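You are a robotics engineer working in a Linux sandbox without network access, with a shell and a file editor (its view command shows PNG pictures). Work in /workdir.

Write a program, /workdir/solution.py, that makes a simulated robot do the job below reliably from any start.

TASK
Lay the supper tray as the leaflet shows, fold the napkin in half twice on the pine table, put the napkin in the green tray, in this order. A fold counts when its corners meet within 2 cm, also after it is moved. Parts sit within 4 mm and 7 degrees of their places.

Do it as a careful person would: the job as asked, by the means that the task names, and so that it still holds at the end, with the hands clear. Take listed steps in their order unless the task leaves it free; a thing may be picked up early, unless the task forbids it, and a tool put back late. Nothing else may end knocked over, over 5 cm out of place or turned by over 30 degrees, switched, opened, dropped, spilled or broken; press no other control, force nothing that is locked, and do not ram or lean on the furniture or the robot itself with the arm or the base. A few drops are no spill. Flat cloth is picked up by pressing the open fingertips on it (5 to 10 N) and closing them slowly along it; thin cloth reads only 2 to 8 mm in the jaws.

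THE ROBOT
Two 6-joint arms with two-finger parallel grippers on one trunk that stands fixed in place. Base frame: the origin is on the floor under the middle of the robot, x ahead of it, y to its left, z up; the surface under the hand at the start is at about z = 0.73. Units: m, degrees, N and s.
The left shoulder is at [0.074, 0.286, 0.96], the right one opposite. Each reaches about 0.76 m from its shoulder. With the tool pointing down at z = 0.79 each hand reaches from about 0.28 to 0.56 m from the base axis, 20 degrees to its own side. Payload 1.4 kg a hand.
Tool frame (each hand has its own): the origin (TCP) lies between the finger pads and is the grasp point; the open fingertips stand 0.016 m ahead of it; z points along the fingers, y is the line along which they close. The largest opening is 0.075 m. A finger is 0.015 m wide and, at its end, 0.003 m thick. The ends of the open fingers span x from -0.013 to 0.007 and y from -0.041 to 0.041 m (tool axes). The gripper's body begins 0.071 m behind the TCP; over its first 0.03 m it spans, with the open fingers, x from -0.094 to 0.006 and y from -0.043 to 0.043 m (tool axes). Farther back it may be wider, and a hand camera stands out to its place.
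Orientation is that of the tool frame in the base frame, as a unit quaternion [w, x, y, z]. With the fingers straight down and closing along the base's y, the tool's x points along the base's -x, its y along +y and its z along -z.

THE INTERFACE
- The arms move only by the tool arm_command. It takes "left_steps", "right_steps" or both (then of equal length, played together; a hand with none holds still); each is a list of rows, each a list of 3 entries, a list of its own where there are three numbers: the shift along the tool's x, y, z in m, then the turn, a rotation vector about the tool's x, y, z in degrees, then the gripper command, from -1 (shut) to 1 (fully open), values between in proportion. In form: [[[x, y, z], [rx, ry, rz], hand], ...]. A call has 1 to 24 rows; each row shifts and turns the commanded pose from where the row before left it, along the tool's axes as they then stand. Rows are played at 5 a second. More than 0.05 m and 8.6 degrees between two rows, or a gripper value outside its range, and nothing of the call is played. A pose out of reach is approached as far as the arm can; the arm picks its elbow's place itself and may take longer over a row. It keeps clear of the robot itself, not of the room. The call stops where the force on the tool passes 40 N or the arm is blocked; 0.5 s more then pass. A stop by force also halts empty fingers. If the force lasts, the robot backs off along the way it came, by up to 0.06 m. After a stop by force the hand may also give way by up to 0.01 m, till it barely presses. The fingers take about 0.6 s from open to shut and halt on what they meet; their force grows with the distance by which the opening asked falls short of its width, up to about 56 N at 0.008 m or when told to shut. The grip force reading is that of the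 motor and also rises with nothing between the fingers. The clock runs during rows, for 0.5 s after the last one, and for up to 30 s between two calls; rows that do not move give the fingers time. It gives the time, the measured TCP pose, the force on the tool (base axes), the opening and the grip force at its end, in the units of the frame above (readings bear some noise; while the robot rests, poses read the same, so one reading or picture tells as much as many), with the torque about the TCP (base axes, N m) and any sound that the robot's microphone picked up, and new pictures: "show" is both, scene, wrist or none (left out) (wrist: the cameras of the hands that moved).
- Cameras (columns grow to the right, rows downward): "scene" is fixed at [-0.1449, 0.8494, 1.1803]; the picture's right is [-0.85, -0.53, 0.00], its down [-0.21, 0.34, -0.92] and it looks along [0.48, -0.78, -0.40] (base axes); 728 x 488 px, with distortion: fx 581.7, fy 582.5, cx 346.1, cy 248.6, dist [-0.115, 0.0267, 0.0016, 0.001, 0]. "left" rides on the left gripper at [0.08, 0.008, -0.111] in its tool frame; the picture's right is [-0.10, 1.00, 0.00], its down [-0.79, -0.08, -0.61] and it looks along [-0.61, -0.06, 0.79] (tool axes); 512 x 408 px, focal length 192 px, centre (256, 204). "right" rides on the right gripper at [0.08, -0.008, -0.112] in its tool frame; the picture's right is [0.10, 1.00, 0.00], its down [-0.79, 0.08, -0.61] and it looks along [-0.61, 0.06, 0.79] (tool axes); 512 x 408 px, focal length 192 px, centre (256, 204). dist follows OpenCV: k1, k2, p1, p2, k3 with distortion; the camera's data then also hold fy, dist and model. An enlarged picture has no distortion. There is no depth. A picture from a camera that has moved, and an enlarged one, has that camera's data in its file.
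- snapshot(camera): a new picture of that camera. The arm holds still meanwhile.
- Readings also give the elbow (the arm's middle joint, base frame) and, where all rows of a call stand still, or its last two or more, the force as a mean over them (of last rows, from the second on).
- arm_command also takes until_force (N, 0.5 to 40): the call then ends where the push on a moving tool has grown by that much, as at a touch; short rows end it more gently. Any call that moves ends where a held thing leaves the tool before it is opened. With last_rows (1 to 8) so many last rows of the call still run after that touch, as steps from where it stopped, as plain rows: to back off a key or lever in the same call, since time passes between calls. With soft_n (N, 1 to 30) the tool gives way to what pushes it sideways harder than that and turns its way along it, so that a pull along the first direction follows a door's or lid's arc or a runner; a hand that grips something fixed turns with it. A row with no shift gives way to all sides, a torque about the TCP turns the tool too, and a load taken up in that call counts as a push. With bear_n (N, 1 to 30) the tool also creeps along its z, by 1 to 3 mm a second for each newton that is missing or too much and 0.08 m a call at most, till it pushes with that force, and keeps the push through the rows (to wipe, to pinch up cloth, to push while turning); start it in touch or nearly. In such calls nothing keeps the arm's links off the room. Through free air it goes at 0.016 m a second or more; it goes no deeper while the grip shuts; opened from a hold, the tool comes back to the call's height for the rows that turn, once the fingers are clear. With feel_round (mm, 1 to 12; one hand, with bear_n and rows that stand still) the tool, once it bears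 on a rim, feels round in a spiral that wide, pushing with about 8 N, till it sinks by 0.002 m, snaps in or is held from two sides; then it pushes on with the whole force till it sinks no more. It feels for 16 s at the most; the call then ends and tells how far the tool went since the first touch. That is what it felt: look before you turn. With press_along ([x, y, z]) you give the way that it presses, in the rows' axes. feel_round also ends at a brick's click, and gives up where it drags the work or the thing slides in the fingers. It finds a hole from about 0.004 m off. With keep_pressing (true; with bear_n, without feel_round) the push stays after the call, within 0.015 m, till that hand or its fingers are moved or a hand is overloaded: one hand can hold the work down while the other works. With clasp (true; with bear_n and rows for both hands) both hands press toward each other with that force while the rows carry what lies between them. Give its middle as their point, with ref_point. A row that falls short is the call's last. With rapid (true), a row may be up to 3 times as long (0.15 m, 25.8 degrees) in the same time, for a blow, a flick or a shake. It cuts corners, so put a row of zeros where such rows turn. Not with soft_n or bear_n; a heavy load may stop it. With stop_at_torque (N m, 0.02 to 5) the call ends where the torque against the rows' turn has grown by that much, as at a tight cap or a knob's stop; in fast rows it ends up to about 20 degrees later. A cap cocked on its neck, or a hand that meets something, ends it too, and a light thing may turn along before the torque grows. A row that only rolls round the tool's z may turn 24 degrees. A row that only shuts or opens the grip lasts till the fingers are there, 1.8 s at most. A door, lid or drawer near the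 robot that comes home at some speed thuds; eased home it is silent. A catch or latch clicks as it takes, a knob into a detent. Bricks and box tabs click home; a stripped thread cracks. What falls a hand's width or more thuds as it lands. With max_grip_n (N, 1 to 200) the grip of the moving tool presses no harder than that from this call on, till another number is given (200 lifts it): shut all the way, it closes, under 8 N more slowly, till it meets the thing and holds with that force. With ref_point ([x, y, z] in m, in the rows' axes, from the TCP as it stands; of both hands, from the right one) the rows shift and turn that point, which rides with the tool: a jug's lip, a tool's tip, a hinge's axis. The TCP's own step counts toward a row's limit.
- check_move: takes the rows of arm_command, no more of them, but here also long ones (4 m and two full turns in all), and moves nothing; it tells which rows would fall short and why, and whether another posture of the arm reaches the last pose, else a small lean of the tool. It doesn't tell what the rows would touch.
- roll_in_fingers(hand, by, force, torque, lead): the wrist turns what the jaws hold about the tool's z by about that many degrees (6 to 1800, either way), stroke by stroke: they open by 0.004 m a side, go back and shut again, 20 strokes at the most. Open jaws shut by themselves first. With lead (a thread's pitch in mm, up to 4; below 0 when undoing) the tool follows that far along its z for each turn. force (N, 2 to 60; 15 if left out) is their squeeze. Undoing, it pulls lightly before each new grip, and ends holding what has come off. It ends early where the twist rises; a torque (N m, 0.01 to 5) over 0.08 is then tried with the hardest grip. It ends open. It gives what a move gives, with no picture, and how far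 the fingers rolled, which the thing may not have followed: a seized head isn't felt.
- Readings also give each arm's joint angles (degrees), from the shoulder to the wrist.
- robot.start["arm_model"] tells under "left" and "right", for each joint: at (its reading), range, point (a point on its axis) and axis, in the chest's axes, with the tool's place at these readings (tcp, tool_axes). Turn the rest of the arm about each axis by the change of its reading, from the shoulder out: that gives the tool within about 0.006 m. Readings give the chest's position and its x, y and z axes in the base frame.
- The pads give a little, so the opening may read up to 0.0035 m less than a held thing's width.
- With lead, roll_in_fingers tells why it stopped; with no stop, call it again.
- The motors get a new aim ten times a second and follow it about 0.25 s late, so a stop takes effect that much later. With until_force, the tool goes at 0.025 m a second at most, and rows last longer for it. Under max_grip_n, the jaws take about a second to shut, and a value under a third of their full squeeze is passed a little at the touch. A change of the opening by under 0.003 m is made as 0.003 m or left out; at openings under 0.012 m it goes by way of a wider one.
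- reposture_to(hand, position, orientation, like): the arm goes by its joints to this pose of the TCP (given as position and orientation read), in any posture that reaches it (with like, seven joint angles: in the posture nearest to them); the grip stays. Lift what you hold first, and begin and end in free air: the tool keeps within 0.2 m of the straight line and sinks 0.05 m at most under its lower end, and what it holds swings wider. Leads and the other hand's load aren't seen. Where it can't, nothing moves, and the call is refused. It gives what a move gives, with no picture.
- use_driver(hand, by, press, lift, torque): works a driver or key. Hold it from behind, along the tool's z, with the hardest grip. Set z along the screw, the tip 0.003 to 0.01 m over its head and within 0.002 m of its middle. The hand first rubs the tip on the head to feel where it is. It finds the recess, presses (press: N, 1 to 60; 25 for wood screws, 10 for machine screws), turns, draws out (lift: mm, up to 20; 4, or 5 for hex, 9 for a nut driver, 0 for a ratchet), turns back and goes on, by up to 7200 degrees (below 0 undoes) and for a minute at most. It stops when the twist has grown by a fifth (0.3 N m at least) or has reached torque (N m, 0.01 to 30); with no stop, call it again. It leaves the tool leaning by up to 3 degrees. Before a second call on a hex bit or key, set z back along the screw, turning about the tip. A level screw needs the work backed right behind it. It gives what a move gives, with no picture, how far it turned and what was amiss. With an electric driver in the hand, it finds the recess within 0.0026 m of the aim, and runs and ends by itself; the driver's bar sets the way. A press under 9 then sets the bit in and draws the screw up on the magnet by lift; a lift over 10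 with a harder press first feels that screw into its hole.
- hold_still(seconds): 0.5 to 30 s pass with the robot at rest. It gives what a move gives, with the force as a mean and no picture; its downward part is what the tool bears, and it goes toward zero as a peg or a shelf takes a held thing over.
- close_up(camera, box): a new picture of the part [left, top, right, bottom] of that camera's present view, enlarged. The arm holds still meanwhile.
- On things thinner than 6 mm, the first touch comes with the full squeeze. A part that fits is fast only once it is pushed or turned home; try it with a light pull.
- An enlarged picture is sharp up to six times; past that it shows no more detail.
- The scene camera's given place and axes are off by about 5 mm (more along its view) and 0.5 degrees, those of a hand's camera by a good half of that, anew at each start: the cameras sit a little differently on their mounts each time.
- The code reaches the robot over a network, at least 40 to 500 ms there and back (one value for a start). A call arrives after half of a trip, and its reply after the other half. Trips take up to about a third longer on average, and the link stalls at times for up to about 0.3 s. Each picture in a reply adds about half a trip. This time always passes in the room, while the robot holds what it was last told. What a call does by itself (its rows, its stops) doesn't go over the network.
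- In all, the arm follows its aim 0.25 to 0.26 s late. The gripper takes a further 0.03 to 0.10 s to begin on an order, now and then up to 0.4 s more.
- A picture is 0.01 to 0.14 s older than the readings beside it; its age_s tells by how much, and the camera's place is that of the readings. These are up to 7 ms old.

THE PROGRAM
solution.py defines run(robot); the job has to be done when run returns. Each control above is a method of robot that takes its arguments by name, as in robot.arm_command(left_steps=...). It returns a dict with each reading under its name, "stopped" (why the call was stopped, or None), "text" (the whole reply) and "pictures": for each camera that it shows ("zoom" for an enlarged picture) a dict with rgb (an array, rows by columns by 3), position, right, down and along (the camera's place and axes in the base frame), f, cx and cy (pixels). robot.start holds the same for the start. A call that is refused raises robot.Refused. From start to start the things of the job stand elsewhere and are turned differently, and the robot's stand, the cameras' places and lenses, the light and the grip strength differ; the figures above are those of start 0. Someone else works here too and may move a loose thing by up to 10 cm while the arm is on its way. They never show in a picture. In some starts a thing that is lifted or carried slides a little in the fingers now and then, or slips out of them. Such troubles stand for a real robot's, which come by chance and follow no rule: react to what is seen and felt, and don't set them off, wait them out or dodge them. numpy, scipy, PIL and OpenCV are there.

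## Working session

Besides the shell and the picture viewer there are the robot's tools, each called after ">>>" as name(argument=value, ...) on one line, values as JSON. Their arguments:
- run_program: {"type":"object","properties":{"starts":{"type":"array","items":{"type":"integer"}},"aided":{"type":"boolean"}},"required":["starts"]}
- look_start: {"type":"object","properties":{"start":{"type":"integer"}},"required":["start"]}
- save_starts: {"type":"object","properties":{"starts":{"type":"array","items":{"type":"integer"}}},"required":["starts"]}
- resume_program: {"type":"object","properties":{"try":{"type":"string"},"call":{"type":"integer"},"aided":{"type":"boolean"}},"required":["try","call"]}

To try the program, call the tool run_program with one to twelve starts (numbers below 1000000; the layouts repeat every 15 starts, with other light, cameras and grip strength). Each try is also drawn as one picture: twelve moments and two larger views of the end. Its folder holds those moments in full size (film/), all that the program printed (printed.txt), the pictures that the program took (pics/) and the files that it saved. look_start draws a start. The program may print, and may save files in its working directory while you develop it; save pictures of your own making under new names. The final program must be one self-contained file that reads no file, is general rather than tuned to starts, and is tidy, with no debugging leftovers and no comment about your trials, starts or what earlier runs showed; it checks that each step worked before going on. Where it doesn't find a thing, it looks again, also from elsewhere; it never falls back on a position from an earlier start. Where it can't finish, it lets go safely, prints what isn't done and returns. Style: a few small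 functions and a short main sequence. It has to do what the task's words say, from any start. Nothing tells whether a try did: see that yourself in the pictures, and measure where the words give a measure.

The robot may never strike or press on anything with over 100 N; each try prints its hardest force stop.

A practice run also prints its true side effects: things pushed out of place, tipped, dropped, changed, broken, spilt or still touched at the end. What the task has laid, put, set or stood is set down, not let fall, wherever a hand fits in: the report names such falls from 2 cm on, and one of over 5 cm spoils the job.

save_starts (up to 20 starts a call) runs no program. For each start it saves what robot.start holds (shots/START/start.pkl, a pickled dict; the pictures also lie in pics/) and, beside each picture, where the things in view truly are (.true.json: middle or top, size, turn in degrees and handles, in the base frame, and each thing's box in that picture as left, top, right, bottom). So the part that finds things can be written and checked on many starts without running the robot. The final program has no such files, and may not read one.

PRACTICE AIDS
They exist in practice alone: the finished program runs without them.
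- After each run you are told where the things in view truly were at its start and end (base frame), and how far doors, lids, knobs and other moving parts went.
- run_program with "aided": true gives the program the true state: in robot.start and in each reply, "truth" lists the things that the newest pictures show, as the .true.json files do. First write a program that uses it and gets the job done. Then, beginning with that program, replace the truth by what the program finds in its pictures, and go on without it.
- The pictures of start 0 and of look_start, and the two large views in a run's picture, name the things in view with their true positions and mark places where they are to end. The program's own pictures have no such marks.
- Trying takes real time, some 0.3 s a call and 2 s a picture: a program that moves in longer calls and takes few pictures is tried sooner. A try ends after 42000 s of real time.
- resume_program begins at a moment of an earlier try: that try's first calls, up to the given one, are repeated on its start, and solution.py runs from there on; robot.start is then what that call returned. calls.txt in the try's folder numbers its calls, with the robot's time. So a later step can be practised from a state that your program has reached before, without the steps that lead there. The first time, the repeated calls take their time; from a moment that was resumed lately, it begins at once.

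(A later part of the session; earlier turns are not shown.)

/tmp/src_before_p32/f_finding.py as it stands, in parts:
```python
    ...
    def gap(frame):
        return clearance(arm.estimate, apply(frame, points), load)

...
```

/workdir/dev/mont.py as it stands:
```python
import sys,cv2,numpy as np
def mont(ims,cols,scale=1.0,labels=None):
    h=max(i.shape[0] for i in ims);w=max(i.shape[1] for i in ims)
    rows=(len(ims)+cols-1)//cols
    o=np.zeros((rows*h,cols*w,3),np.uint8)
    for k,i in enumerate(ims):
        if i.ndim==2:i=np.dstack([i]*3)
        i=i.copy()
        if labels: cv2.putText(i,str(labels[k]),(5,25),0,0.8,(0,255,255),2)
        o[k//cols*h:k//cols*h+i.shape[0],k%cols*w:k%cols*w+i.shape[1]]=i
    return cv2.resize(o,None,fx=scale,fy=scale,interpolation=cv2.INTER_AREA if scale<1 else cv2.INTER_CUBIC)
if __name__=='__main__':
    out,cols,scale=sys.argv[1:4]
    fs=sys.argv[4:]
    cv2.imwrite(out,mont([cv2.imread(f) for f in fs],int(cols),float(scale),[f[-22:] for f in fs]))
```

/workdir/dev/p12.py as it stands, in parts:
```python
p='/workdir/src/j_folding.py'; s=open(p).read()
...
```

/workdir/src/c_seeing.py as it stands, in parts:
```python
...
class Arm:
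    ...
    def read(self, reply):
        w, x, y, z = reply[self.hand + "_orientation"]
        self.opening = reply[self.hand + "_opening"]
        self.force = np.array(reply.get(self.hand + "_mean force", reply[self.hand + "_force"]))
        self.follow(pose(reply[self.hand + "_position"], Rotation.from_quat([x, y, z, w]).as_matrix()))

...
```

View /workdir/dev/m1.jpg

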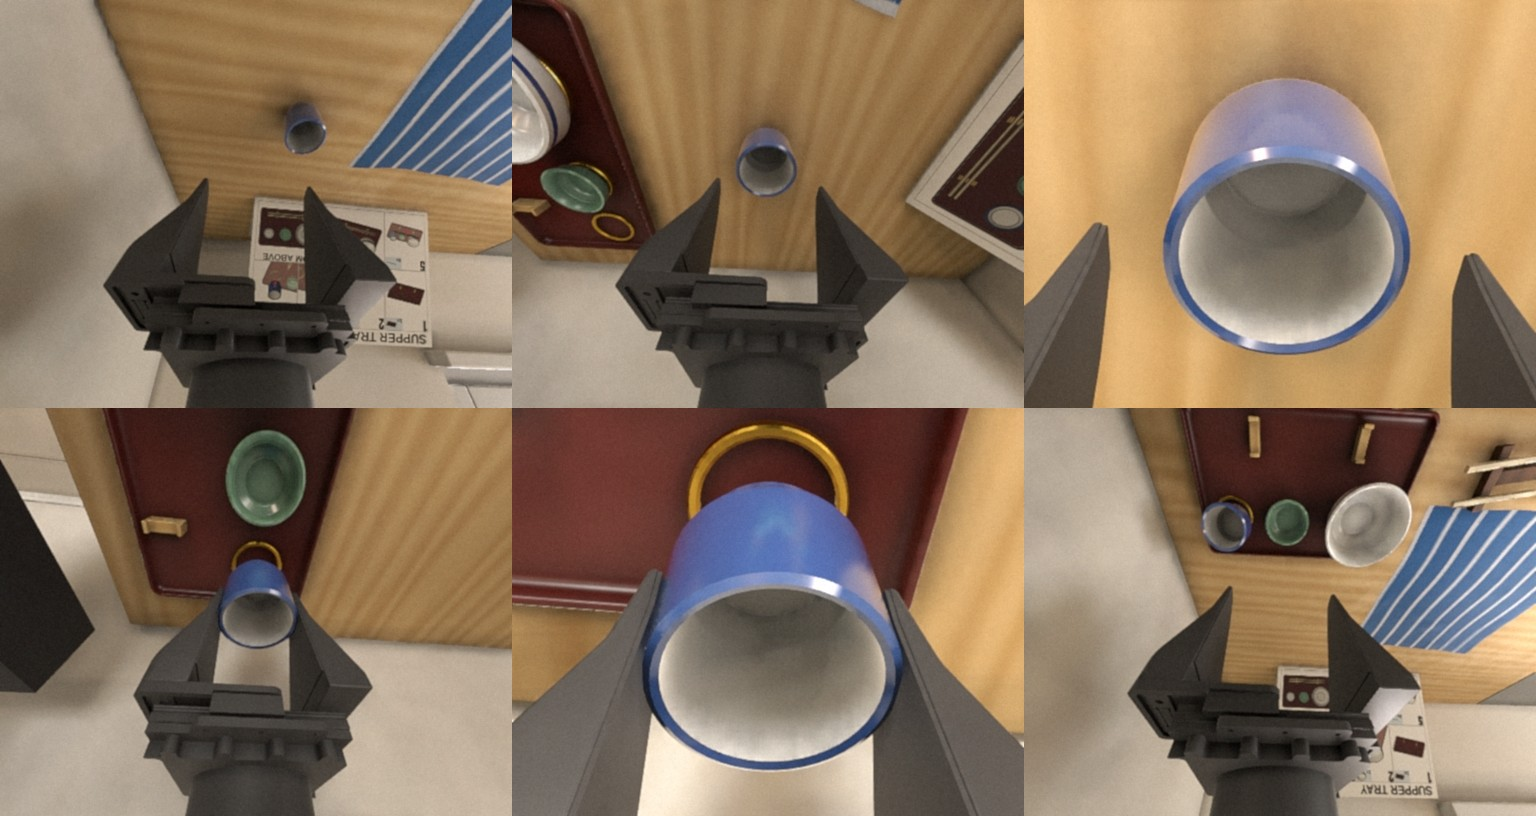

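```bash
cd /workdir/dev; sed -n 484,545p ../runs/125_start677/out.txt | cut -c1-200; ls ../runs/125_start677/pics | grep png | tail -32 | tr '\n' ' '; cat rect.py show2.py; cat ../src/i_napkin.py
```

```text
  napkin seen [[0.664, -0.172, 0.731], [0.628, 0.145, 0.731], [0.312, 0.119, 0.743], [0.343, -0.197, 0.731]] 0.749 1.0
   NOTE spread [-1. -1.  0.] gain 1 slack 3 [0, 2] 
   reaching left 0 1
   reaching right 0 1
#222 t=275.4 {'show': 'wrist'}  l16 [0.467 0.12  0.796] F[0.0, -0.7, 0.2] o=48.9 g=0 r16 [ 0.502 -0.167  0.799] F[1.6, 0.2, 0.7] o=48.9 g=0
   fit l green tray 26 26 26 0.1 arm [-0.2  0.   0.1] [-0.  -0.1 -0.1] at [0.3623 0.2296 0.7299] [-0.   0.   3.1]
   fit r tray 22 22 21 0.15 arm [-0.1 -1.8 -0.5] [-0.  -0.   0.1] at [ 0.3324 -0.3354  0.73  ] [0.  0.  0.2]
   side left -167 157
   reaching left 0 1
   side right -163 162
   reaching right 0 1
#223 t=277.0 {'max_grip_n': 200}  l2 [0.464 0.114 0.768] F[-0.2, 0.1, 0.5] o=48.9 g=0 r2 [ 0.501 -0.164  0.771] F[-4.2, -1.1, 0.7] o=48.9 g=0
   NOTE above [1. 1. 2.] [ 1. -3.  2.]
#224 t=278.9   l6 [0.462 0.114 0.746] F[0.7, -0.1, 12.1] o=48.9 g=0 r6 [ 0.501 -0.163  0.748] F[1.5, 0.0, 9.8] o=48.9 g=0
   drift press [0.3 1.3 1.9][ 0.2  0.1 -0.1] [ 0.8 -2.5  1.1][-0.  -0.1  0. ]
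#225 t=280.9   l6 [0.46  0.115 0.746] F[-0.2, -0.9, 10.7] o=17.0 g=1 r6 [ 0.499 -0.164  0.747] F[0.2, 1.0, 9.8] o=16.7 g=2
  napkin gathered [[0.647, -0.175, 0.731], [0.614, 0.147, 0.732], [0.328, 0.12, 0.745], [0.357, -0.197, 0.731]] 0.751 0.93
   drift ease [-2.1  1.7  0.3][0.1 0.7 0.2] [-1.7 -3.  -0.2][-0.2  0.4 -0.3]
#226 t=282.4   l4 [0.46  0.115 0.75 ] F[-0.1, 0.6, -0.7] o=16.7 g=0 r4 [ 0.499 -0.166  0.755] F[2.9, 2.2, -1.0] o=16.5 g=0
#227 t=283.3   l1 [0.46  0.115 0.753] F[0.0, 0.7, -1.0] o=16.7 g=0 r1 [ 0.498 -0.164  0.754] F[0.0, -0.3, -0.2] o=16.5 g=0
   steer [ 0.   0.6 -0.1] [-0.2  1.1 -0.7]
#228 t=284.8 {'show': 'wrist'}  l3 [0.461 0.114 0.755] F[2.6, -0.9, 0.4] o=1.9 g=58 r3 [ 0.499 -0.164  0.756] F[-0.9, 0.3, 0.0] o=1.9 g=58
   HELD [1.9, 1.9] [11.0, 10.1]
  napkin pinched [[0.64, -0.175, 0.731], [0.607, 0.146, 0.731], [0.323, 0.12, 0.744], [0.358, -0.197, 0.731]] 0.756 0.91
   fit l green tray 31 31 31 0.09 arm [-2.2  0.9 -0.2] [-0.2 -0.  -0. ] at [0.3628 0.2297 0.7299] [-0.   0.   3.2]
   side left -148 143
   fit r tray 23 22 21 0.24 arm [-0.1 -1.  -0.2] [ 0.1 -0.   0.1] at [ 0.3324 -0.3354  0.73  ] [0.  0.  0.2]
   side right -146 141
   NOTE strip run 13
   reaching left 0 1
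   reaching left 2 1
   reaching right 0 1
   reaching right 0 1
#229 t=289.7   l19 [0.622 0.022 0.913] F[-3.7, 3.7, -0.6] o=1.6 g=58 r19 [ 0.653 -0.26   0.914] F[-1.4, 0.4, -0.2] o=1.9 g=58
   reaching left 0 1
   reaching left 0 1
   reaching left 0 1
   reaching left 0 1
   reaching left 0 1
   reaching right 0 1
   reaching right 0 1
   reaching right 0 1
   reaching right 0 1
   reaching right 3 1
#230 t=293.9   l17 [ 0.426 -0.004  0.76 ] F[-0.5, -0.1, 0.6] o=1.6 g=58 r17 [ 0.463 -0.285  0.761] F[-2.2, -0.4, -1.1] o=1.9 g=58
#231 t=295.3   l1 [ 0.425 -0.     0.761] F[-0.5, 0.0, 0.0] o=15.7 g=0 r1 [ 0.46  -0.286  0.761] F[0.0, 0.3, -0.8] o=15.9 g=0
#232 t=297.2   l6 [0.424 0.001 0.833] F[0.2, -0.7, -0.6] o=15.7 g=0 r6 [ 0.458 -0.286  0.835] F[-0.4, -0.3, -0.8] o=15.9 g=0
#233 t=300.9 {'show': 'wrist'}  l15 [0.314 0.096 1.029] F[-0.6, -0.3, 0.5] o=75.1 g=0 r15 [ 0.316 -0.202  1.029] F[0.5, 0.3, 0.2] o=75.1 g=0
   fit r tray 58 56 56 0.23 arm [-0.   0.  -0.1] [-0.1 -0.  -0.1] at [ 0.3324 -0.3354  0.73  ] [0.  0.  0.2]
   fit r green tray 44 44 44 0.0 arm [-0.2 -0.7  0.8] [ 0.1 -0.   0. ] at [0.3627 0.2295 0.7299] [-0.   0.   3.2]
   fit l green tray 73 73 73 0.0 arm [ 0.2 -0.5  0.2] [-0.  -0.1 -0.1] at [0.3626 0.2296 0.7299] [-0.   0.   3.2]
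   fit l tray 72 70 70 0.12 arm [-0.7  0.4 -0. ] [ 0.  -0.  -0.1] at [ 0.3324 -0.3354  0.73  ] [0.  0.  0.2]
   corners [[566, 40], [418, 23], [447, -301], [603, -291]] [1, 1, 1, 1]
  napkin seen [[0.607, -0.291, 0.731], [0.568, 0.029, 0.731], [0.54, 0.042, 0.731], [0.605, -0.275, 0.731]] 0.748 0.52
  napkin FOLD1 [[0.607, -0.291, 0.731], [0.568, 0.029, 0.731], [0.54, 0.042, 0.731], [0.605, -0.275, 0.731]] 0.748 0.52
#234 t=302.9   l4 [0.302 0.198 1.019] F[1.3, -0.8, 1.0] o=75.1 g=0
   reaching right 0 1
#235 t=306.4 {'show': 'wrist'}  r14 [ 0.448 -0.056  0.802] F[0.3, -0.3, 0.1] o=40.0 g=0
   fit r green tray 14 14 14 0.1 arm [-1.  -0.  -0.8] [-0.1  0.   0.1] at [0.3629 0.23   0.7299] [-0.   0.   3.2]
   NOTE ends [-135.    6.]
   reaching right 0 1
#236 t=307.7   r2 [ 0.438 -0.109  0.786] F[-1.8, -0.8, 0.5] o=40.0 g=0
261_right.png 267_left.png 267_right.png 270_right.png 288_right.png 292_zoom.png 295_zoom.png 298_zoom.png 299_right.png 302_right.png 305_zoom.png 309_zoom.png 312_zoom.png 313_right.png 314_right.png 316_right.png 320_right.png 328_zoom.png 329_left.png 329_right.png 330_right.png 345_zoom.png 346_left.png 351_zoom.png 353_zoom.png 356_left.png 360_zoom.png 362_zoom.png 375_zoom.png 381_left.png 381_right.png 382_zoom.png import pickle,numpy as np,cv2,sys
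out=[]
for a in sys.argv[1:]:
    run,calls=a.split(':'); log=pickle.load(open('/workdir/runs/%s/log.pkl'%run.replace('_','_start'),'rb'))
    row=[]
    for c in map(int,calls.split(',')):
        while 'left' not in log[c][2].get('pictures',{}): c+=1
        p=log[c][2]['pictures']['left']; im=cv2.imdecode(p['rgb'],1)
        xs=np.linspace(0.78,0.33,380); ys=np.linspace(0.25,-0.2,380)
        X,Y=np.meshgrid(xs,ys,indexing='ij'); P=np.stack([X,Y,np.full_like(X,.732)],-1)-p['position']
        z=P@p['along']; u=p['f']*(P@p['right'])/z+p['cx']; v=p['f']*(P@p['down'])/z+p['cy']
        w=cv2.remap(im,u.astype('f4'),v.astype('f4'),cv2.INTER_CUBIC)[:,:,::-1].copy()
        cv2.putText(w,f'{run[-3:]}:{c}',(4,18),0,.6,(0,255,255),2); row.append(w)
    out.append(np.hstack(row))
cv2.imwrite('/workdir/dev/m1.jpg',np.vstack(out))
import sys,pickle,cv2
from mont import mont
# show2.py cols scale run:i,j,a-b[cam] ...
ims=[];lab=[]
for a in sys.argv[3:]:
    run,idx=a.split(':'); log=pickle.load(open('/workdir/runs/'+run.replace('_','_start')+'/log.pkl','rb'))
    for t in idx.split(','):
        cam=t[-1] if t[-1].isalpha() else ''; t=t.rstrip('lrs'); lo,hi=(t.split('-')*2)[:2]
        for i in range(int(lo),min(int(hi)+1,len(log))):
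            for c,p in (log[i][2].get('pictures') or {}).items():
                c=log[i][1].get('camera',c)
                if cam and c[0]!=cam: continue
                im=p['rgb']; im=(cv2.imdecode(im,1) if im.ndim==1 else im)[...,::-1]
                f=min(512/im.shape[1],408/im.shape[0])
                if f<1: im=cv2.resize(im,None,fx=f,fy=f,interpolation=cv2.INTER_AREA)
                ims.append(im);lab.append(f'{run.split("_")[1]}:{i}{c[0]}')
cv2.imwrite('/workdir/dev/m1.jpg',mont(ims,int(sys.argv[1]),float(sys.argv[2]),lab))
# ---------------------------------------------------------------- spreading the napkin

# The napkin's corners in its own frame: far left, near left, near right, far right.
SQUARE = np.pad(rectangle(1, 1), ((0, 0), (0, 1)))


def cloth_points(masks, frame):
    """The points that the napkin covers, in a frame that lies on it or near it."""
    blue = ndimage.binary_opening(masks["cloth"])
    patches = ndimage.label(ndimage.binary_dilation(blue, iterations=5))[0]
    nearness = np.exp(-np.sum((GRID[blue] - frame[:2, 3]) ** 2, axis=1) / 0.25 ** 2) * (masks["blue"][blue] + 0.25)
    if nearness.sum() < 100:
        raise Failed("the napkin is not in sight")
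    weights = np.bincount(patches[blue], nearness)
    blue &= (weights > 0.3 * weights.max())[patches]
    striped = ndimage.binary_dilation(blue, np.ones((1, 9))) & (masks["cloth"] | masks["white"])
    return (GRID[striped] - frame[:2, 3]) @ frame[:2, :2]


def expect_napkin(arms, near):
    arms[0].estimate.reset("napkin", near, [0.1] * 3)


def find_napkin(arms):
    """The napkin's corners, and which of them lie clear of other things."""
    estimate, masks, corners = arms[0].estimate, overview(arms), []
    near = flat_pose(*estimate.get("napkin")[:2])
    near = near @ flat_pose(0, 0, 0, (cv2.minAreaRect(np.float32(cloth_points(masks, near)))[2] + 45) % 90 - 45)
    points = np.pad(cloth_points(masks, near), ((0, 0), (0, 1)))
    for way in SQUARE:
        around = points[np.linalg.norm(points - points[np.argmax(points @ way)], axis=1) < 0.025]
        corners.append(way * ((way * around).max(axis=0) + 0.0015))    # blur rounds the corner off
    corners = apply(near, corners)
    clear = box_gaps(estimate, corners + 0.01 * UP, ["green tray", "stand"]) > 0.003
    TRACE("corners", corners, clear)  # DEV
    return corners, clear


def frame_of(corners, model, weights=(1, 1, 1, 1)):
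    """The level frame in which the model's corners come nearest to these."""
    middles = [np.average(points, axis=0, weights=weights) for points in (corners, model)]
    seen, own = ((points - middle) @ (1, 1j, 0) for points, middle in zip((corners, model), middles))
    return flat_pose(*middles[0], np.angle(np.sum(weights * seen * own.conj()), deg=True)) @ pose(-middles[1])


def free_place(estimate, half, gaps, wish, strain):
    """The frame near the wish where a rectangle keeps these gaps with least strain; how much it beats the wish."""
    def cost(middles, yaw):
        total = 0.002 * np.sum((middles - wish[:2, 3]) ** 2, axis=1) + strain(middles, yaw)
        for name in gaps.keys() & estimate.slots.keys():
            other = estimate.where(name)
            axes = np.c_[flat_pose(0, 0, 0, yaw)[:2, :2], other[:2, :2]]
            apart = np.abs((middles - other[:2, 3]) @ axes) - np.abs(axes.T @ axes) @ np.r_[half, BOXES[name].half]
            total += np.maximum(gaps[name] - apart.max(axis=1), 0) ** 2 + 9 * np.minimum(apart.max(axis=1), 0) ** 2
        return np.sqrt(total.min()), *middles[total.argmin()], yaw

    nearby = GRID[np.abs(GRID - wish[:2, 3]).max(axis=2) < 0.15]
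    least, x, y, yaw = min(cost(nearby, yaw) for yaw in range(-20, 26))
    return flat_pose(x, y, TABLE, yaw), cost(wish[None, :2, 3], yaw_of(wish[:3, 0]))[0] - least


def pull(ways):
    """Press each hand's fingertips on the cloth and draw it along one of that hand's ways, from begin to end."""
    starts, shifts, force = {}, {}, 5
    for arm, own in ways.items():
        choices = [([begin, end, begin + HOVER * UP, end + HOVER * UP],
                    pointing(yaw_of(end - arm.chain.points[0]) + arm.side * aside, tilt))
                   for begin, end in own for aside in (0, 30) for tilt in (15, 5, 25, 35, 45)]
        (begin, end, *_), axes = easiest(arm, choices, 0.014)
        # The soft joints trail by some millimetres.
        starts[arm], shifts[arm] = tips_at(begin + CLOTH * UP, axes), end - begin + 0.007 * unit(end - begin)
    shares = np.linspace(0, 1, 3 + int(max(map(np.linalg.norm, shifts.values())) / 0.008))[1:]
    hover(starts, 0.014)
    press(starts, force)
    # Going ahead before going aside clears the tray's corner.
    stroke({arm: [(shifted(starts[arm], shift * share ** np.array([0.8, 1.5, 1])), arm.asked, force)
                  for share in shares] for arm, shift in shifts.items()})
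    ease_off({arm: shifted(starts[arm], shift) for arm, shift in shifts.items()}, 0.008, 0.025, HOVER)


def stretch(arms, corners, place, pair):
    """Draw a left and a right corner of the napkin to where they belong when it lies flat in this place."""
    ways = {}
    for arm, i in zip(arms, pair):
        shift = apply(place, SQUARE[i] * NAPKIN / 2) - corners[i]
        spots = [corners[i] - place[:3, :3] @ (SQUARE[i] * (inset, 0.028, 0)) for inset in (0.028, 0.05, 0.075, 0.11)]
        ways[arm] = [(spot, spot + share * shift) for share in (1, 0.6) for spot in spots]
    pull(ways)


def slide(arms, frame, place):
    """Draw the flat napkin from one place to the other; each hand leads its side, as pushed cloth rucks up."""
    ways = {}
    for arm, sides in zip(arms, ((0.09, 0.06), (-0.13,))):
        ahead = (place - frame)[0] @ (0, sides[0], 0, 1) > -0.001
        ways[arm] = [(apply(frame, (x, y, 0)), apply(place, (x, y, 0)))
                     for x in ((0.06, 0.09, 0.03, 0) if ahead else (-0.07, -0.04, 0)) for y in sides]
    pull(ways)


def free_corner(arm, corner):
    """Free a corner that is caught in the green tray's wall: pinch it short, and lever the fingers against the rim."""
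    foot, wide, hardest, freed = pose(corner, arm.estimate.where("green tray")[:3, :3]), 0.052, 0.0, False

    def beside_wall(gap, opening, lean=-3):    # this lean puts the load on the finger that gathers
        return foot @ finger_at(np.array([0.014, -gap, CLOTH]), leaned(pointing(0, 10), -LEFT, lean), LEFT, opening)

    hover({arm: beside_wall(0.015, wide)}, wide)
    press({arm: beside_wall(0.015, wide)}, 7)
    stroke({arm: [(beside_wall(0.002 + 0.15 * width, width), width, 7 if width > 0.01 else 2)
                  for width in [*np.linspace(wide, 0.016, 8)[1:], 0.008, 0, 0]]})
    TRACE("NOTE corner", arm.opening)  # DEV
    TRACE("tips", arm)  # DEV
    for torque in np.clip(np.arange(0, 3.6, 0.2), 0.7, 3):
        lean, gap = -np.degrees(np.arcsin(arm.tool()[:3, 2] @ foot[:3, 1])), (corner - tip(arm)) @ foot[:3, 1]
        if lean > 63 or not 0.001 < arm.opening < 0.004:
            break
        levering = bearing(arm, beside_wall(gap, 0, lean + 3), 10, -torque * foot[:3, 0])
        reply = play({arm: [(levering, 0.0)] * 2}, rapid=True)
        felt = reply[arm.hand + "_wrist_torque"] @ foot[:3, 0]
        hardest, freed = max(hardest, felt), felt < hardest - 0.35 or (gap > 0.045 and max(hardest, felt) < 0.3)
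        TRACE("NOTE lever", torque, round(lean, 1), arm.opening, round(gap * 1e3), round(felt, 2), round((tip(arm)[2] - TABLE) * 1e3), reply['left_force'], reply['stopped'])  # DEV
        if reply["stopped"] or freed:
            break
    arm.load, gap = 0.0, 0.04 if freed else 0.018
    move({arm: [shifted(arm.tool(), (0, -0.022 * freed, 0.008))]})
    press({arm: beside_wall(gap, 0)}, 7)
    TRACE("tips", arm)  # DEV
    # Gathering in reverse leaves no pleat.
    stroke({arm: [(beside_wall(gap, width), width, 7) for width in np.linspace(0, wide, 8)[1:]]})
    ease_off({arm: beside_wall(gap, wide)}, 0.01, 0.025, HOVER)
    TRACE("tips", arm)  # DEV
    TRACE("caught")  # DEV


def spread_napkin(arms, rucked=False):
    """Draw the napkin flat and clear of the other things; its frame."""
    def strain(middles, yaw):
        return (0.0009 * yaw) ** 2 + 0.4 * np.maximum(middles[:, 0] - 0.552, 0) ** 2

    estimate, model, corners, caught = arms[0].estimate, SQUARE * NAPKIN / 2, np.zeros((4, 3)), False
    gaps = {"green tray": 0.018, "tray": 0.002, "stand": 0.006, "leaflet": 0.012}
    for pulls in range(10):
        before, (corners, clear) = corners, find_napkin(arms)
        frame = frame_of(corners, model, clear + 0.05)
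        place, gain = free_place(estimate, model[0, :2], gaps, frame, strain)
        touching = box_gaps(estimate, corners, ["green tray"]) < 0.003
        stayed = touching & (np.linalg.norm(corners - before, axis=1) < 0.006)
        slack, *pair = max((clear[i] * clear[j] * (np.linalg.norm(model[i] - model[j])
                                                   - np.linalg.norm(corners[i] - corners[j])), i, j)
                           for i, j in itertools.product((0, 1), (2, 3)))
        # A corner that merely lies beside the wall lets the rest of the napkin come to its place.
        caught = stayed.any() and (caught or gain + slack > 0.022)
        TRACE("NOTE spread", np.round(difference(frame, place)[[0, 1, 5]] * [1e3, 1e3, 57.3]), "gain", round(gain * 1e3), "slack", round(slack * 1e3), pair, "caught" * int(caught))  # DEV
        if caught:
            free_corner(arms[0], corners[stayed][0])
        elif slack > 0.013 + 0.002 * pulls or (rucked and not pulls):
            stretch(arms, corners, place, pair)
        elif gain > 0.01 + 0.001 * pulls or (touching & ~stayed).any():
            slide(arms, frame, place)
        else:
            return frame
        if touching.any():    # a caught corner drags the tray along
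            estimate.put("green tray", estimate.where("green tray"), ON_TABLE)
    raise Failed("the napkin does not come to lie flat and free")
```

```bash
cd /workdir/dev; python3 show2.py 3 1.2 125_677:221l,222l,228l,233l,233r,235,252-256
```

```text
(no output)
```

View /workdir/dev/m1.jpg

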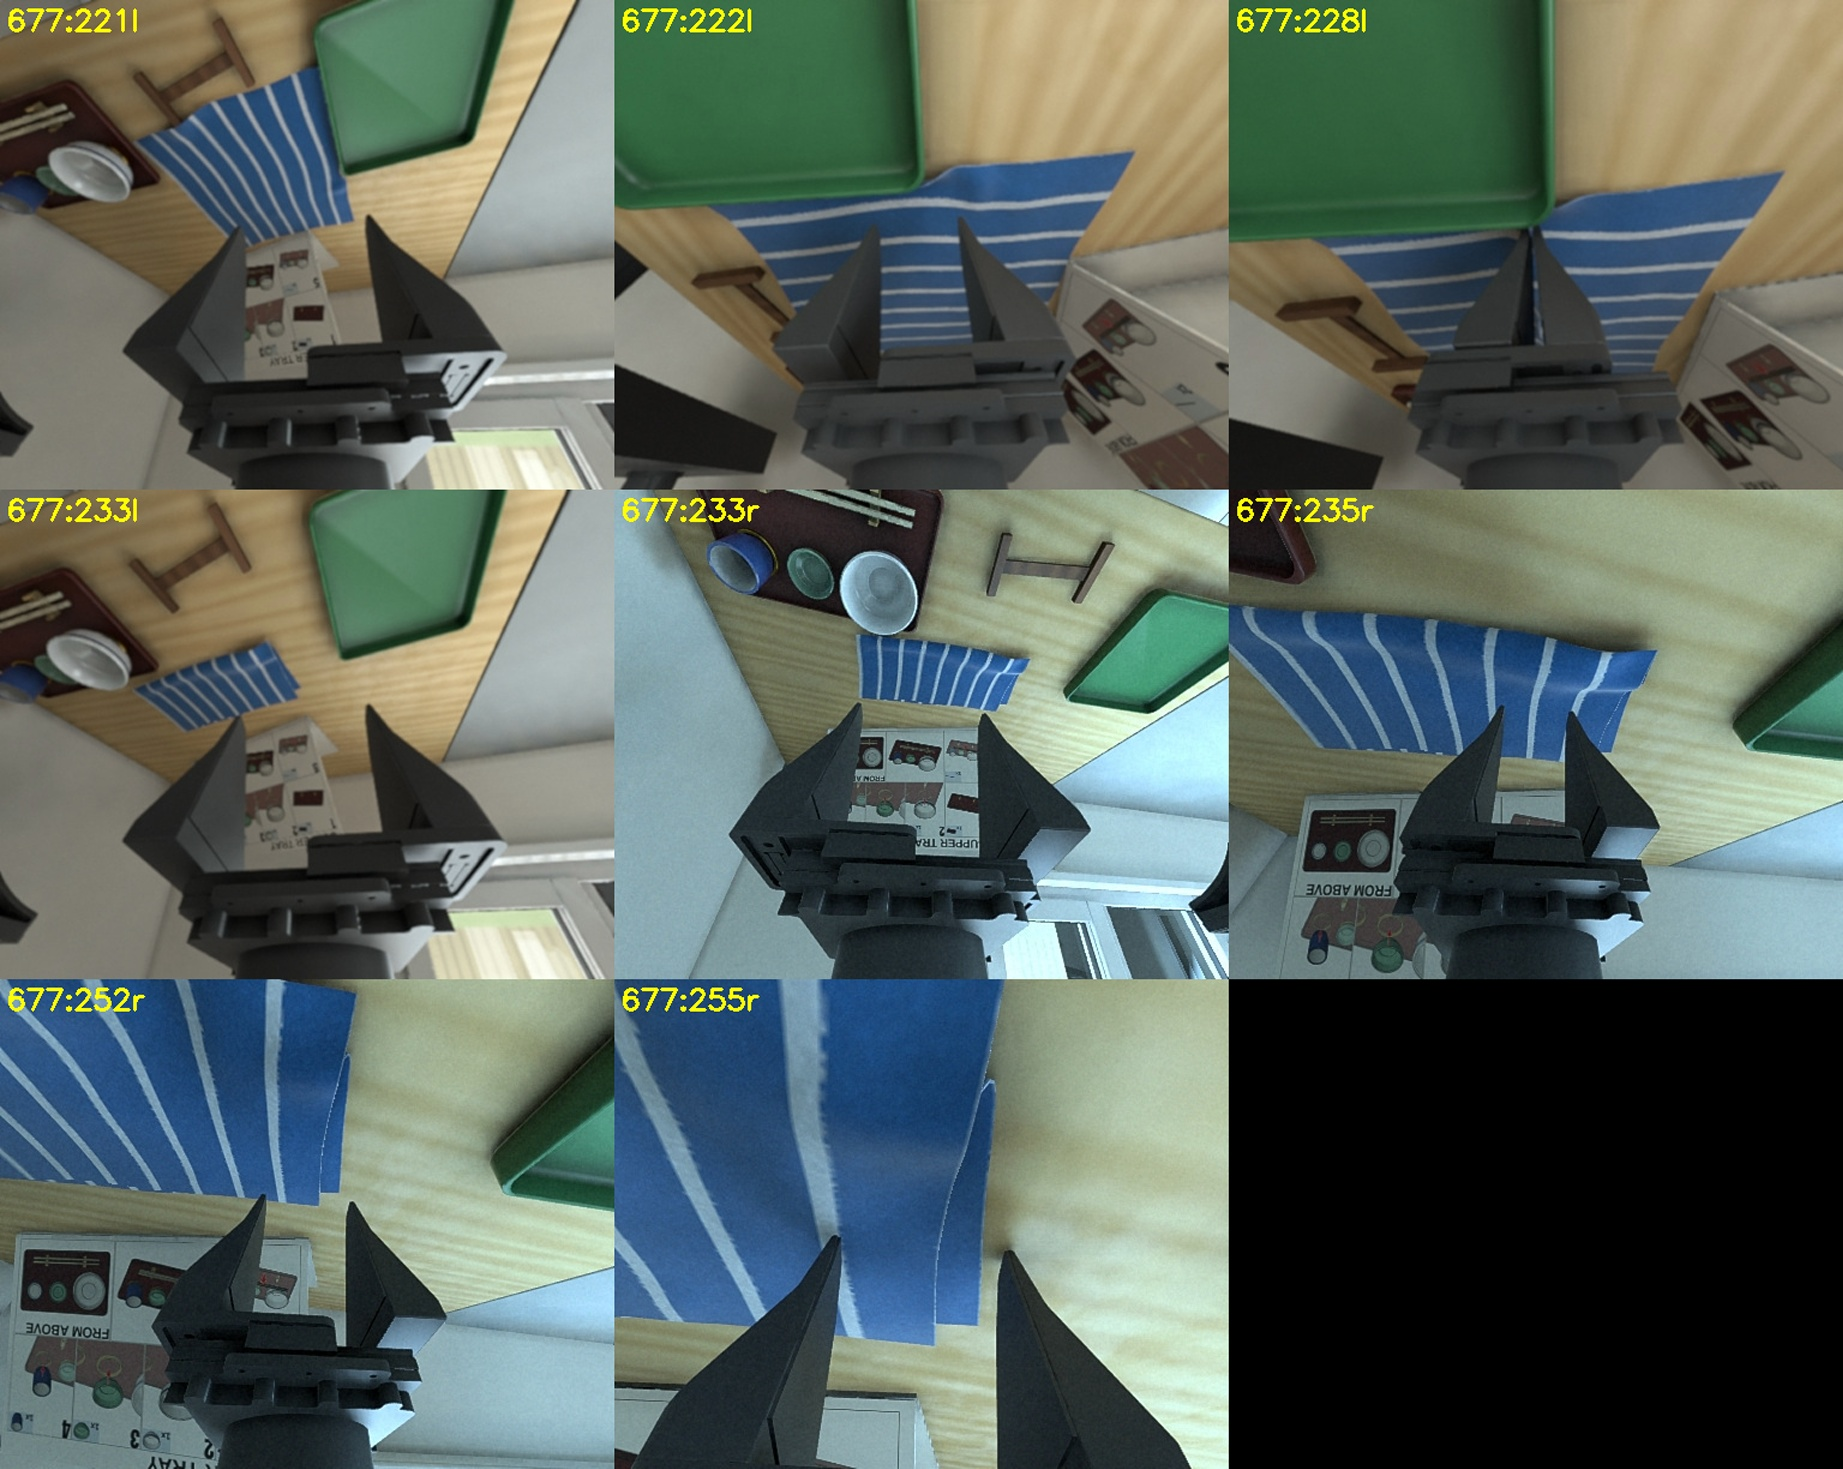

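```bash
cd /workdir/dev; cat > t162.py <<'E'
import glob,re,sys,itertools,numpy as np
R={}
D=lambda q:max(np.linalg.norm(q[i]-q[j]) for i,j in itertools.combinations(range(4),2))
for f in sorted(glob.glob('/workdir/runs/*_start*/out.txt')):
    run=int(f.split('/')[-2][:3])
    if run<int(sys.argv[1]): continue
    t=open(f,errors='ignore').read(); s=int(f.split('start')[1].split('/')[0])
    g=lambda k,t=t:[np.array(eval(x))*1e3 for x in re.findall(r'napkin %s (\[\[.*\]\])'%k,t)]
    if not g('FOLD1') or not g('pinched'): continue
    a=g('FOLD1')[0]; p=g('pinched')[-1]
    u=a[1]-a[0]; u[2]=0; u/=np.linalg.norm(u); x=np.array([u[1],-u[0],0])
    e=D(g('TRAY')[-1]) if g('TRAY') else -1
    R.setdefault(s%15,[]).append('%d:%d L%+d,%+d R%+d z%d e%d'%(run,s,(a[2]-a[1])@x,(a[2]-a[1])@u,(a[3]-a[0])@x,p[2,2]-731,e))
for k in sorted(R): print('L%d'%k,' | '.join(R[k]))
E
python3 t162.py 79
```

```text
L0 89:345 L+1,+5 R-1 z0 e16 | 100:405 L+2,+5 R-2 z0 e10 | 105:435 L+0,+5 R-1 z0 e14
L1 89:346 L-6,+8 R+1 z0 e16 | 100:406 L-6,+9 R-3 z0 e13 | 105:436 L-5,+8 R-1 z0 e12
L2 98:347 L-14,+8 R-5 z0 e18 | 98:362 L-6,+10 R+3 z0 e14 | 105:422 L-45,+16 R-1 z0 e49 | 105:437 L+1,+2 R-2 z0 e12 | 106:422 L-19,+7 R-5 z0 e33 | 122:647 L-9,+4 R-7 z0 e12 | 122:662 L-12,+4 R-4 z0 e11 | 125:677 L-26,+16 R+0 z13 e23
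L3 98:348 L-16,+16 R-1 z0 e17 | 98:363 L-4,+7 R-4 z0 e13
L4 79:304 L+0,+7 R-3 z15 e10 | 79:319 L-12,+0 R-9 z13 e24 | 79:334 L-7,+1 R-4 z4 e20 | 98:349 L-10,+4 R-1 z8 e-1 | 98:364 L-5,+2 R+0 z6 e16 | 98:379 L-14,+10 R+0 z0 e16 | 99:394 L-7,+5 R-4 z0 e12 | 105:439 L+0,+2 R-4 z1 e18 | 106:409 L-6,+0 R+0 z2 e16 | 115:409 L-9,+6 R-4 z0 e64 | 115:469 L-4,+8 R-5 z14 e16 | 115:529 L-3,+2 R-4 z5 e19 | 115:544 L-3,+7 R+1 z0 e11 | 115:604 L-4,+3 R-3 z8 e35 | 115:619 L-6,+2 R-5 z15 e76 | 115:634 L-3,+0 R-4 z7 e37 | 122:649 L+0,+6 R-4 z0 e12 | 122:664 L-5,+5 R-3 z1 e15
L5 89:335 L-4,+6 R-1 z0 e11 | 98:350 L-5,+8 R+0 z0 e14 | 99:380 L-4,+7 R-1 z0 e14 | 100:395 L-4,+8 R-2 z0 e12 | 105:440 L-6,+7 R-3 z0 e15 | 122:650 L+0,+4 R-2 z0 e17 | 125:680 L+0,+7 R+2 z0 e17
L6 79:291 L-4,+3 R-5 z0 e13 | 89:336 L-2,+8 R-2 z0 e37 | 98:351 L-1,+6 R-4 z0 e10 | 99:381 L+0,+7 R+0 z0 e10 | 100:396 L-1,+6 R-4 z0 e13 | 106:411 L+0,+7 R-2 z0 e13 | 115:411 L+0,+5 R-4 z0 e13
L7 79:292 L-3,+5 R-4 z0 e17 | 89:337 L-4,+4 R-4 z0 e16 | 100:397 L-3,+5 R-4 z0 e32 | 105:427 L-4,+4 R-5 z0 e15 | 105:442 L+0,+6 R+0 z0 e18 | 105:457 L-5,+7 R-4 z0 e15 | 106:397 L-3,+5 R-2 z0 e14 | 106:442 L+0,+5 R-1 z0 e10 | 106:457 L-5,+5 R-3 z0 e14 | 115:427 L-4,+6 R-4 z0 e23 | 122:652 L-2,+4 R-4 z0 e14 | 122:667 L-2,+5 R-1 z0 e19
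L8 89:338 L-4,+9 R+1 z0 e33 | 98:353 L-2,+7 R-2 z0 e14 | 99:383 L-6,+5 R-4 z0 e47 | 100:398 L-3,+6 R-1 z0 e12 | 106:458 L-1,+6 R-2 z0 e18 | 122:653 L-2,+7 R+0 z0 e13
L9 79:294 L-8,+6 R-4 z0 e12 | 79:309 L-31,-2 R-4 z5 e30 | 89:339 L-1,+7 R-3 z0 e13 | 99:384 L-5,+8 R+0 z0 e14 | 100:399 L-1,+5 R+0 z0 e12 | 106:459 L-1,+8 R+0 z0 e11 | 122:654 L-9,+7 R-6 z9 e22
L10 79:295 L-4,+6 R-3 z0 e17 | 89:340 L-5,+8 R-1 z0 e16 | 98:355 L-8,+6 R+0 z0 e12 | 99:385 L-1,+7 R+0 z0 e9 | 100:400 L+0,+7 R+0 z0 e25 | 106:400 L-3,+9 R+1 z0 e18 | 106:460 L-1,+7 R+3 z0 e10 | 115:400 L-41,+27 R+1 z0 e30 | 122:655 L-35,+22 R+0 z0 e44
L11 79:296 L-5,+6 R-8 z0 e14 | 89:341 L-5,+6 R-5 z0 e12 | 99:386 L-3,+7 R+0 z0 e14 | 100:401 L-2,+6 R+0 z0 e13 | 125:686 L-6,+5 R-4 z0 e15
L12 89:342 L-1,+9 R+1 z0 e12 | 98:357 L-2,+7 R-3 z0 e13 | 99:387 L-2,+7 R+0 z0 e11 | 100:402 L+0,+4 R-4 z0 e18 | 105:432 L-2,+7 R-4 z0 e15
L13 89:343 L-5,+7 R+0 z0 e12 | 99:388 L-1,+7 R+2 z0 e15 | 100:403 L-3,+7 R-3 z0 e16 | 105:433 L-2,+6 R+0 z0 e67 | 106:433 L-3,+7 R+2 z0 e11 | 115:433 L-1,+4 R-4 z0 e11 | 122:658 L-4,+9 R-2 z0 e24
L14 79:299 L-5,+7 R+0 z0 e12 | 89:344 L-1,+6 R-3 z0 e12 | 99:389 L-17,+14 R-2 z0 e19 | 100:404 L-6,+7 R-1 z0 e14 | 105:434 L-5,+7 R-2 z0 e13
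```

```bash
cd /workdir/dev; cat > t163.py <<'E'
import glob,re,sys,itertools,numpy as np
R={}
for f in sorted(glob.glob('/workdir/runs/*_start*/out.txt')):
    run=int(f.split('/')[-2][:3])
    if run<int(sys.argv[1]): continue
    t=open(f,errors='ignore').read(); s=int(f.split('start')[1].split('/')[0])
    g=lambda k,t=t:[np.array(eval(x))*1e3 for x in re.findall(r'napkin %s (\[\[.*\]\])'%k,t)]
    if not g('FOLD1') or not g('pinched'): continue
    a=g('FOLD1')[0]; pre=t[:t.index('napkin FOLD1')]; pre=pre[:pre.rindex('napkin gathered')]; p=g('seen',pre)[-1]
    m=re.findall(r'green tray .* at \[(.*?)\] \[(.*?)\]',pre)[-1]; c=np.array(m[0].split(),float)*1e3; yaw=np.radians(float(m[1].split()[2]))
    Rm=np.array([[np.cos(yaw),-np.sin(yaw)],[np.sin(yaw),np.cos(yaw)]])
    pts=(np.linspace(p[1],p[2],60)[:,:2]-c[:2])@Rm; gap=(np.abs(pts)-105).max(1)
    u=a[1]-a[0]; u[2]=0; u/=np.linalg.norm(u); x=np.array([u[1],-u[0],0])
    R.setdefault(s%15,[]).append('%d g%d(%d) %+d'%(s,gap.min(),(gap<12).sum()*322/60,(a[2]-a[1])@x))
for k in sorted(R): print('L%d'%k,' | '.join(R[k]))
E
python3 t163.py 79
```

```text
L0 345 g6(26) +1 | 405 g6(26) +2 | 435 g4(37) +0
L1 346 g9(21) -6 | 406 g7(21) -6 | 436 g10(10) -5
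L2 347 g2(182) -14 | 362 g24(0) -6 | 422 g0(177) -45 | 437 g1(177) +1 | 422 g0(177) -19 | 647 g1(161) -9 | 662 g2(182) -12 | 677 g-1(177) -26
L3 348 g25(0) -16 | 363 g25(0) -4
L4 304 g27(0) +0 | 319 g19(0) -12 | 334 g18(0) -7 | 349 g15(0) -10 | 364 g20(0) -5 | 379 g20(0) -14 | 394 g18(0) -7 | 439 g37(0) +0 | 409 g10(10) -6 | 409 g25(0) -9 | 469 g32(0) -4 | 529 g25(0) -3 | 544 g22(0) -3 | 604 g27(0) -4 | 619 g25(0) -6 | 634 g28(0) -3 | 649 g21(0) +0 | 664 g21(0) -5
L5 335 g11(5) -4 | 350 g11(5) -5 | 380 g14(0) -4 | 395 g12(0) -4 | 440 g13(0) -6 | 650 g11(5) +0 | 680 g13(0) +0
L6 291 g18(0) -4 | 336 g21(0) -2 | 351 g20(0) -1 | 381 g15(0) +0 | 396 g23(0) -1 | 411 g18(0) +0 | 411 g17(0) +0
L7 292 g15(0) -3 | 337 g12(0) -4 | 397 g15(0) -3 | 427 g10(21) -4 | 442 g13(0) +0 | 457 g8(64) -5 | 397 g11(5) -3 | 442 g12(0) +0 | 457 g16(0) -5 | 427 g17(0) -4 | 652 g18(0) -2 | 667 g14(0) -2
L8 338 g18(0) -4 | 353 g13(0) -2 | 383 g12(0) -6 | 398 g13(0) -3 | 458 g12(0) -1 | 653 g11(5) -2
L9 294 g11(16) -8 | 309 g22(0) -31 | 339 g13(0) -1 | 384 g13(0) -5 | 399 g14(0) -1 | 459 g9(42) -1 | 654 g23(0) -9
L10 295 g20(0) -4 | 340 g12(0) -5 | 355 g21(0) -8 | 385 g14(0) -1 | 400 g13(0) +0 | 400 g13(0) -3 | 460 g18(0) -1 | 400 g15(0) -41 | 655 g13(0) -35
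L11 296 g23(0) -5 | 341 g25(0) -5 | 386 g24(0) -3 | 401 g24(0) -2 | 686 g22(0) -6
L12 342 g12(0) -1 | 357 g20(0) -2 | 387 g14(0) -2 | 402 g12(0) +0 | 432 g16(0) -2
L13 343 g19(0) -5 | 388 g20(0) -1 | 403 g21(0) -3 | 433 g19(0) -2 | 433 g17(0) -3 | 433 g20(0) -1 | 658 g21(0) -4
L14 299 g8(21) -5 | 344 g6(32) -1 | 389 g9(16) -17 | 404 g7(21) -6 | 434 g6(26) -5
```

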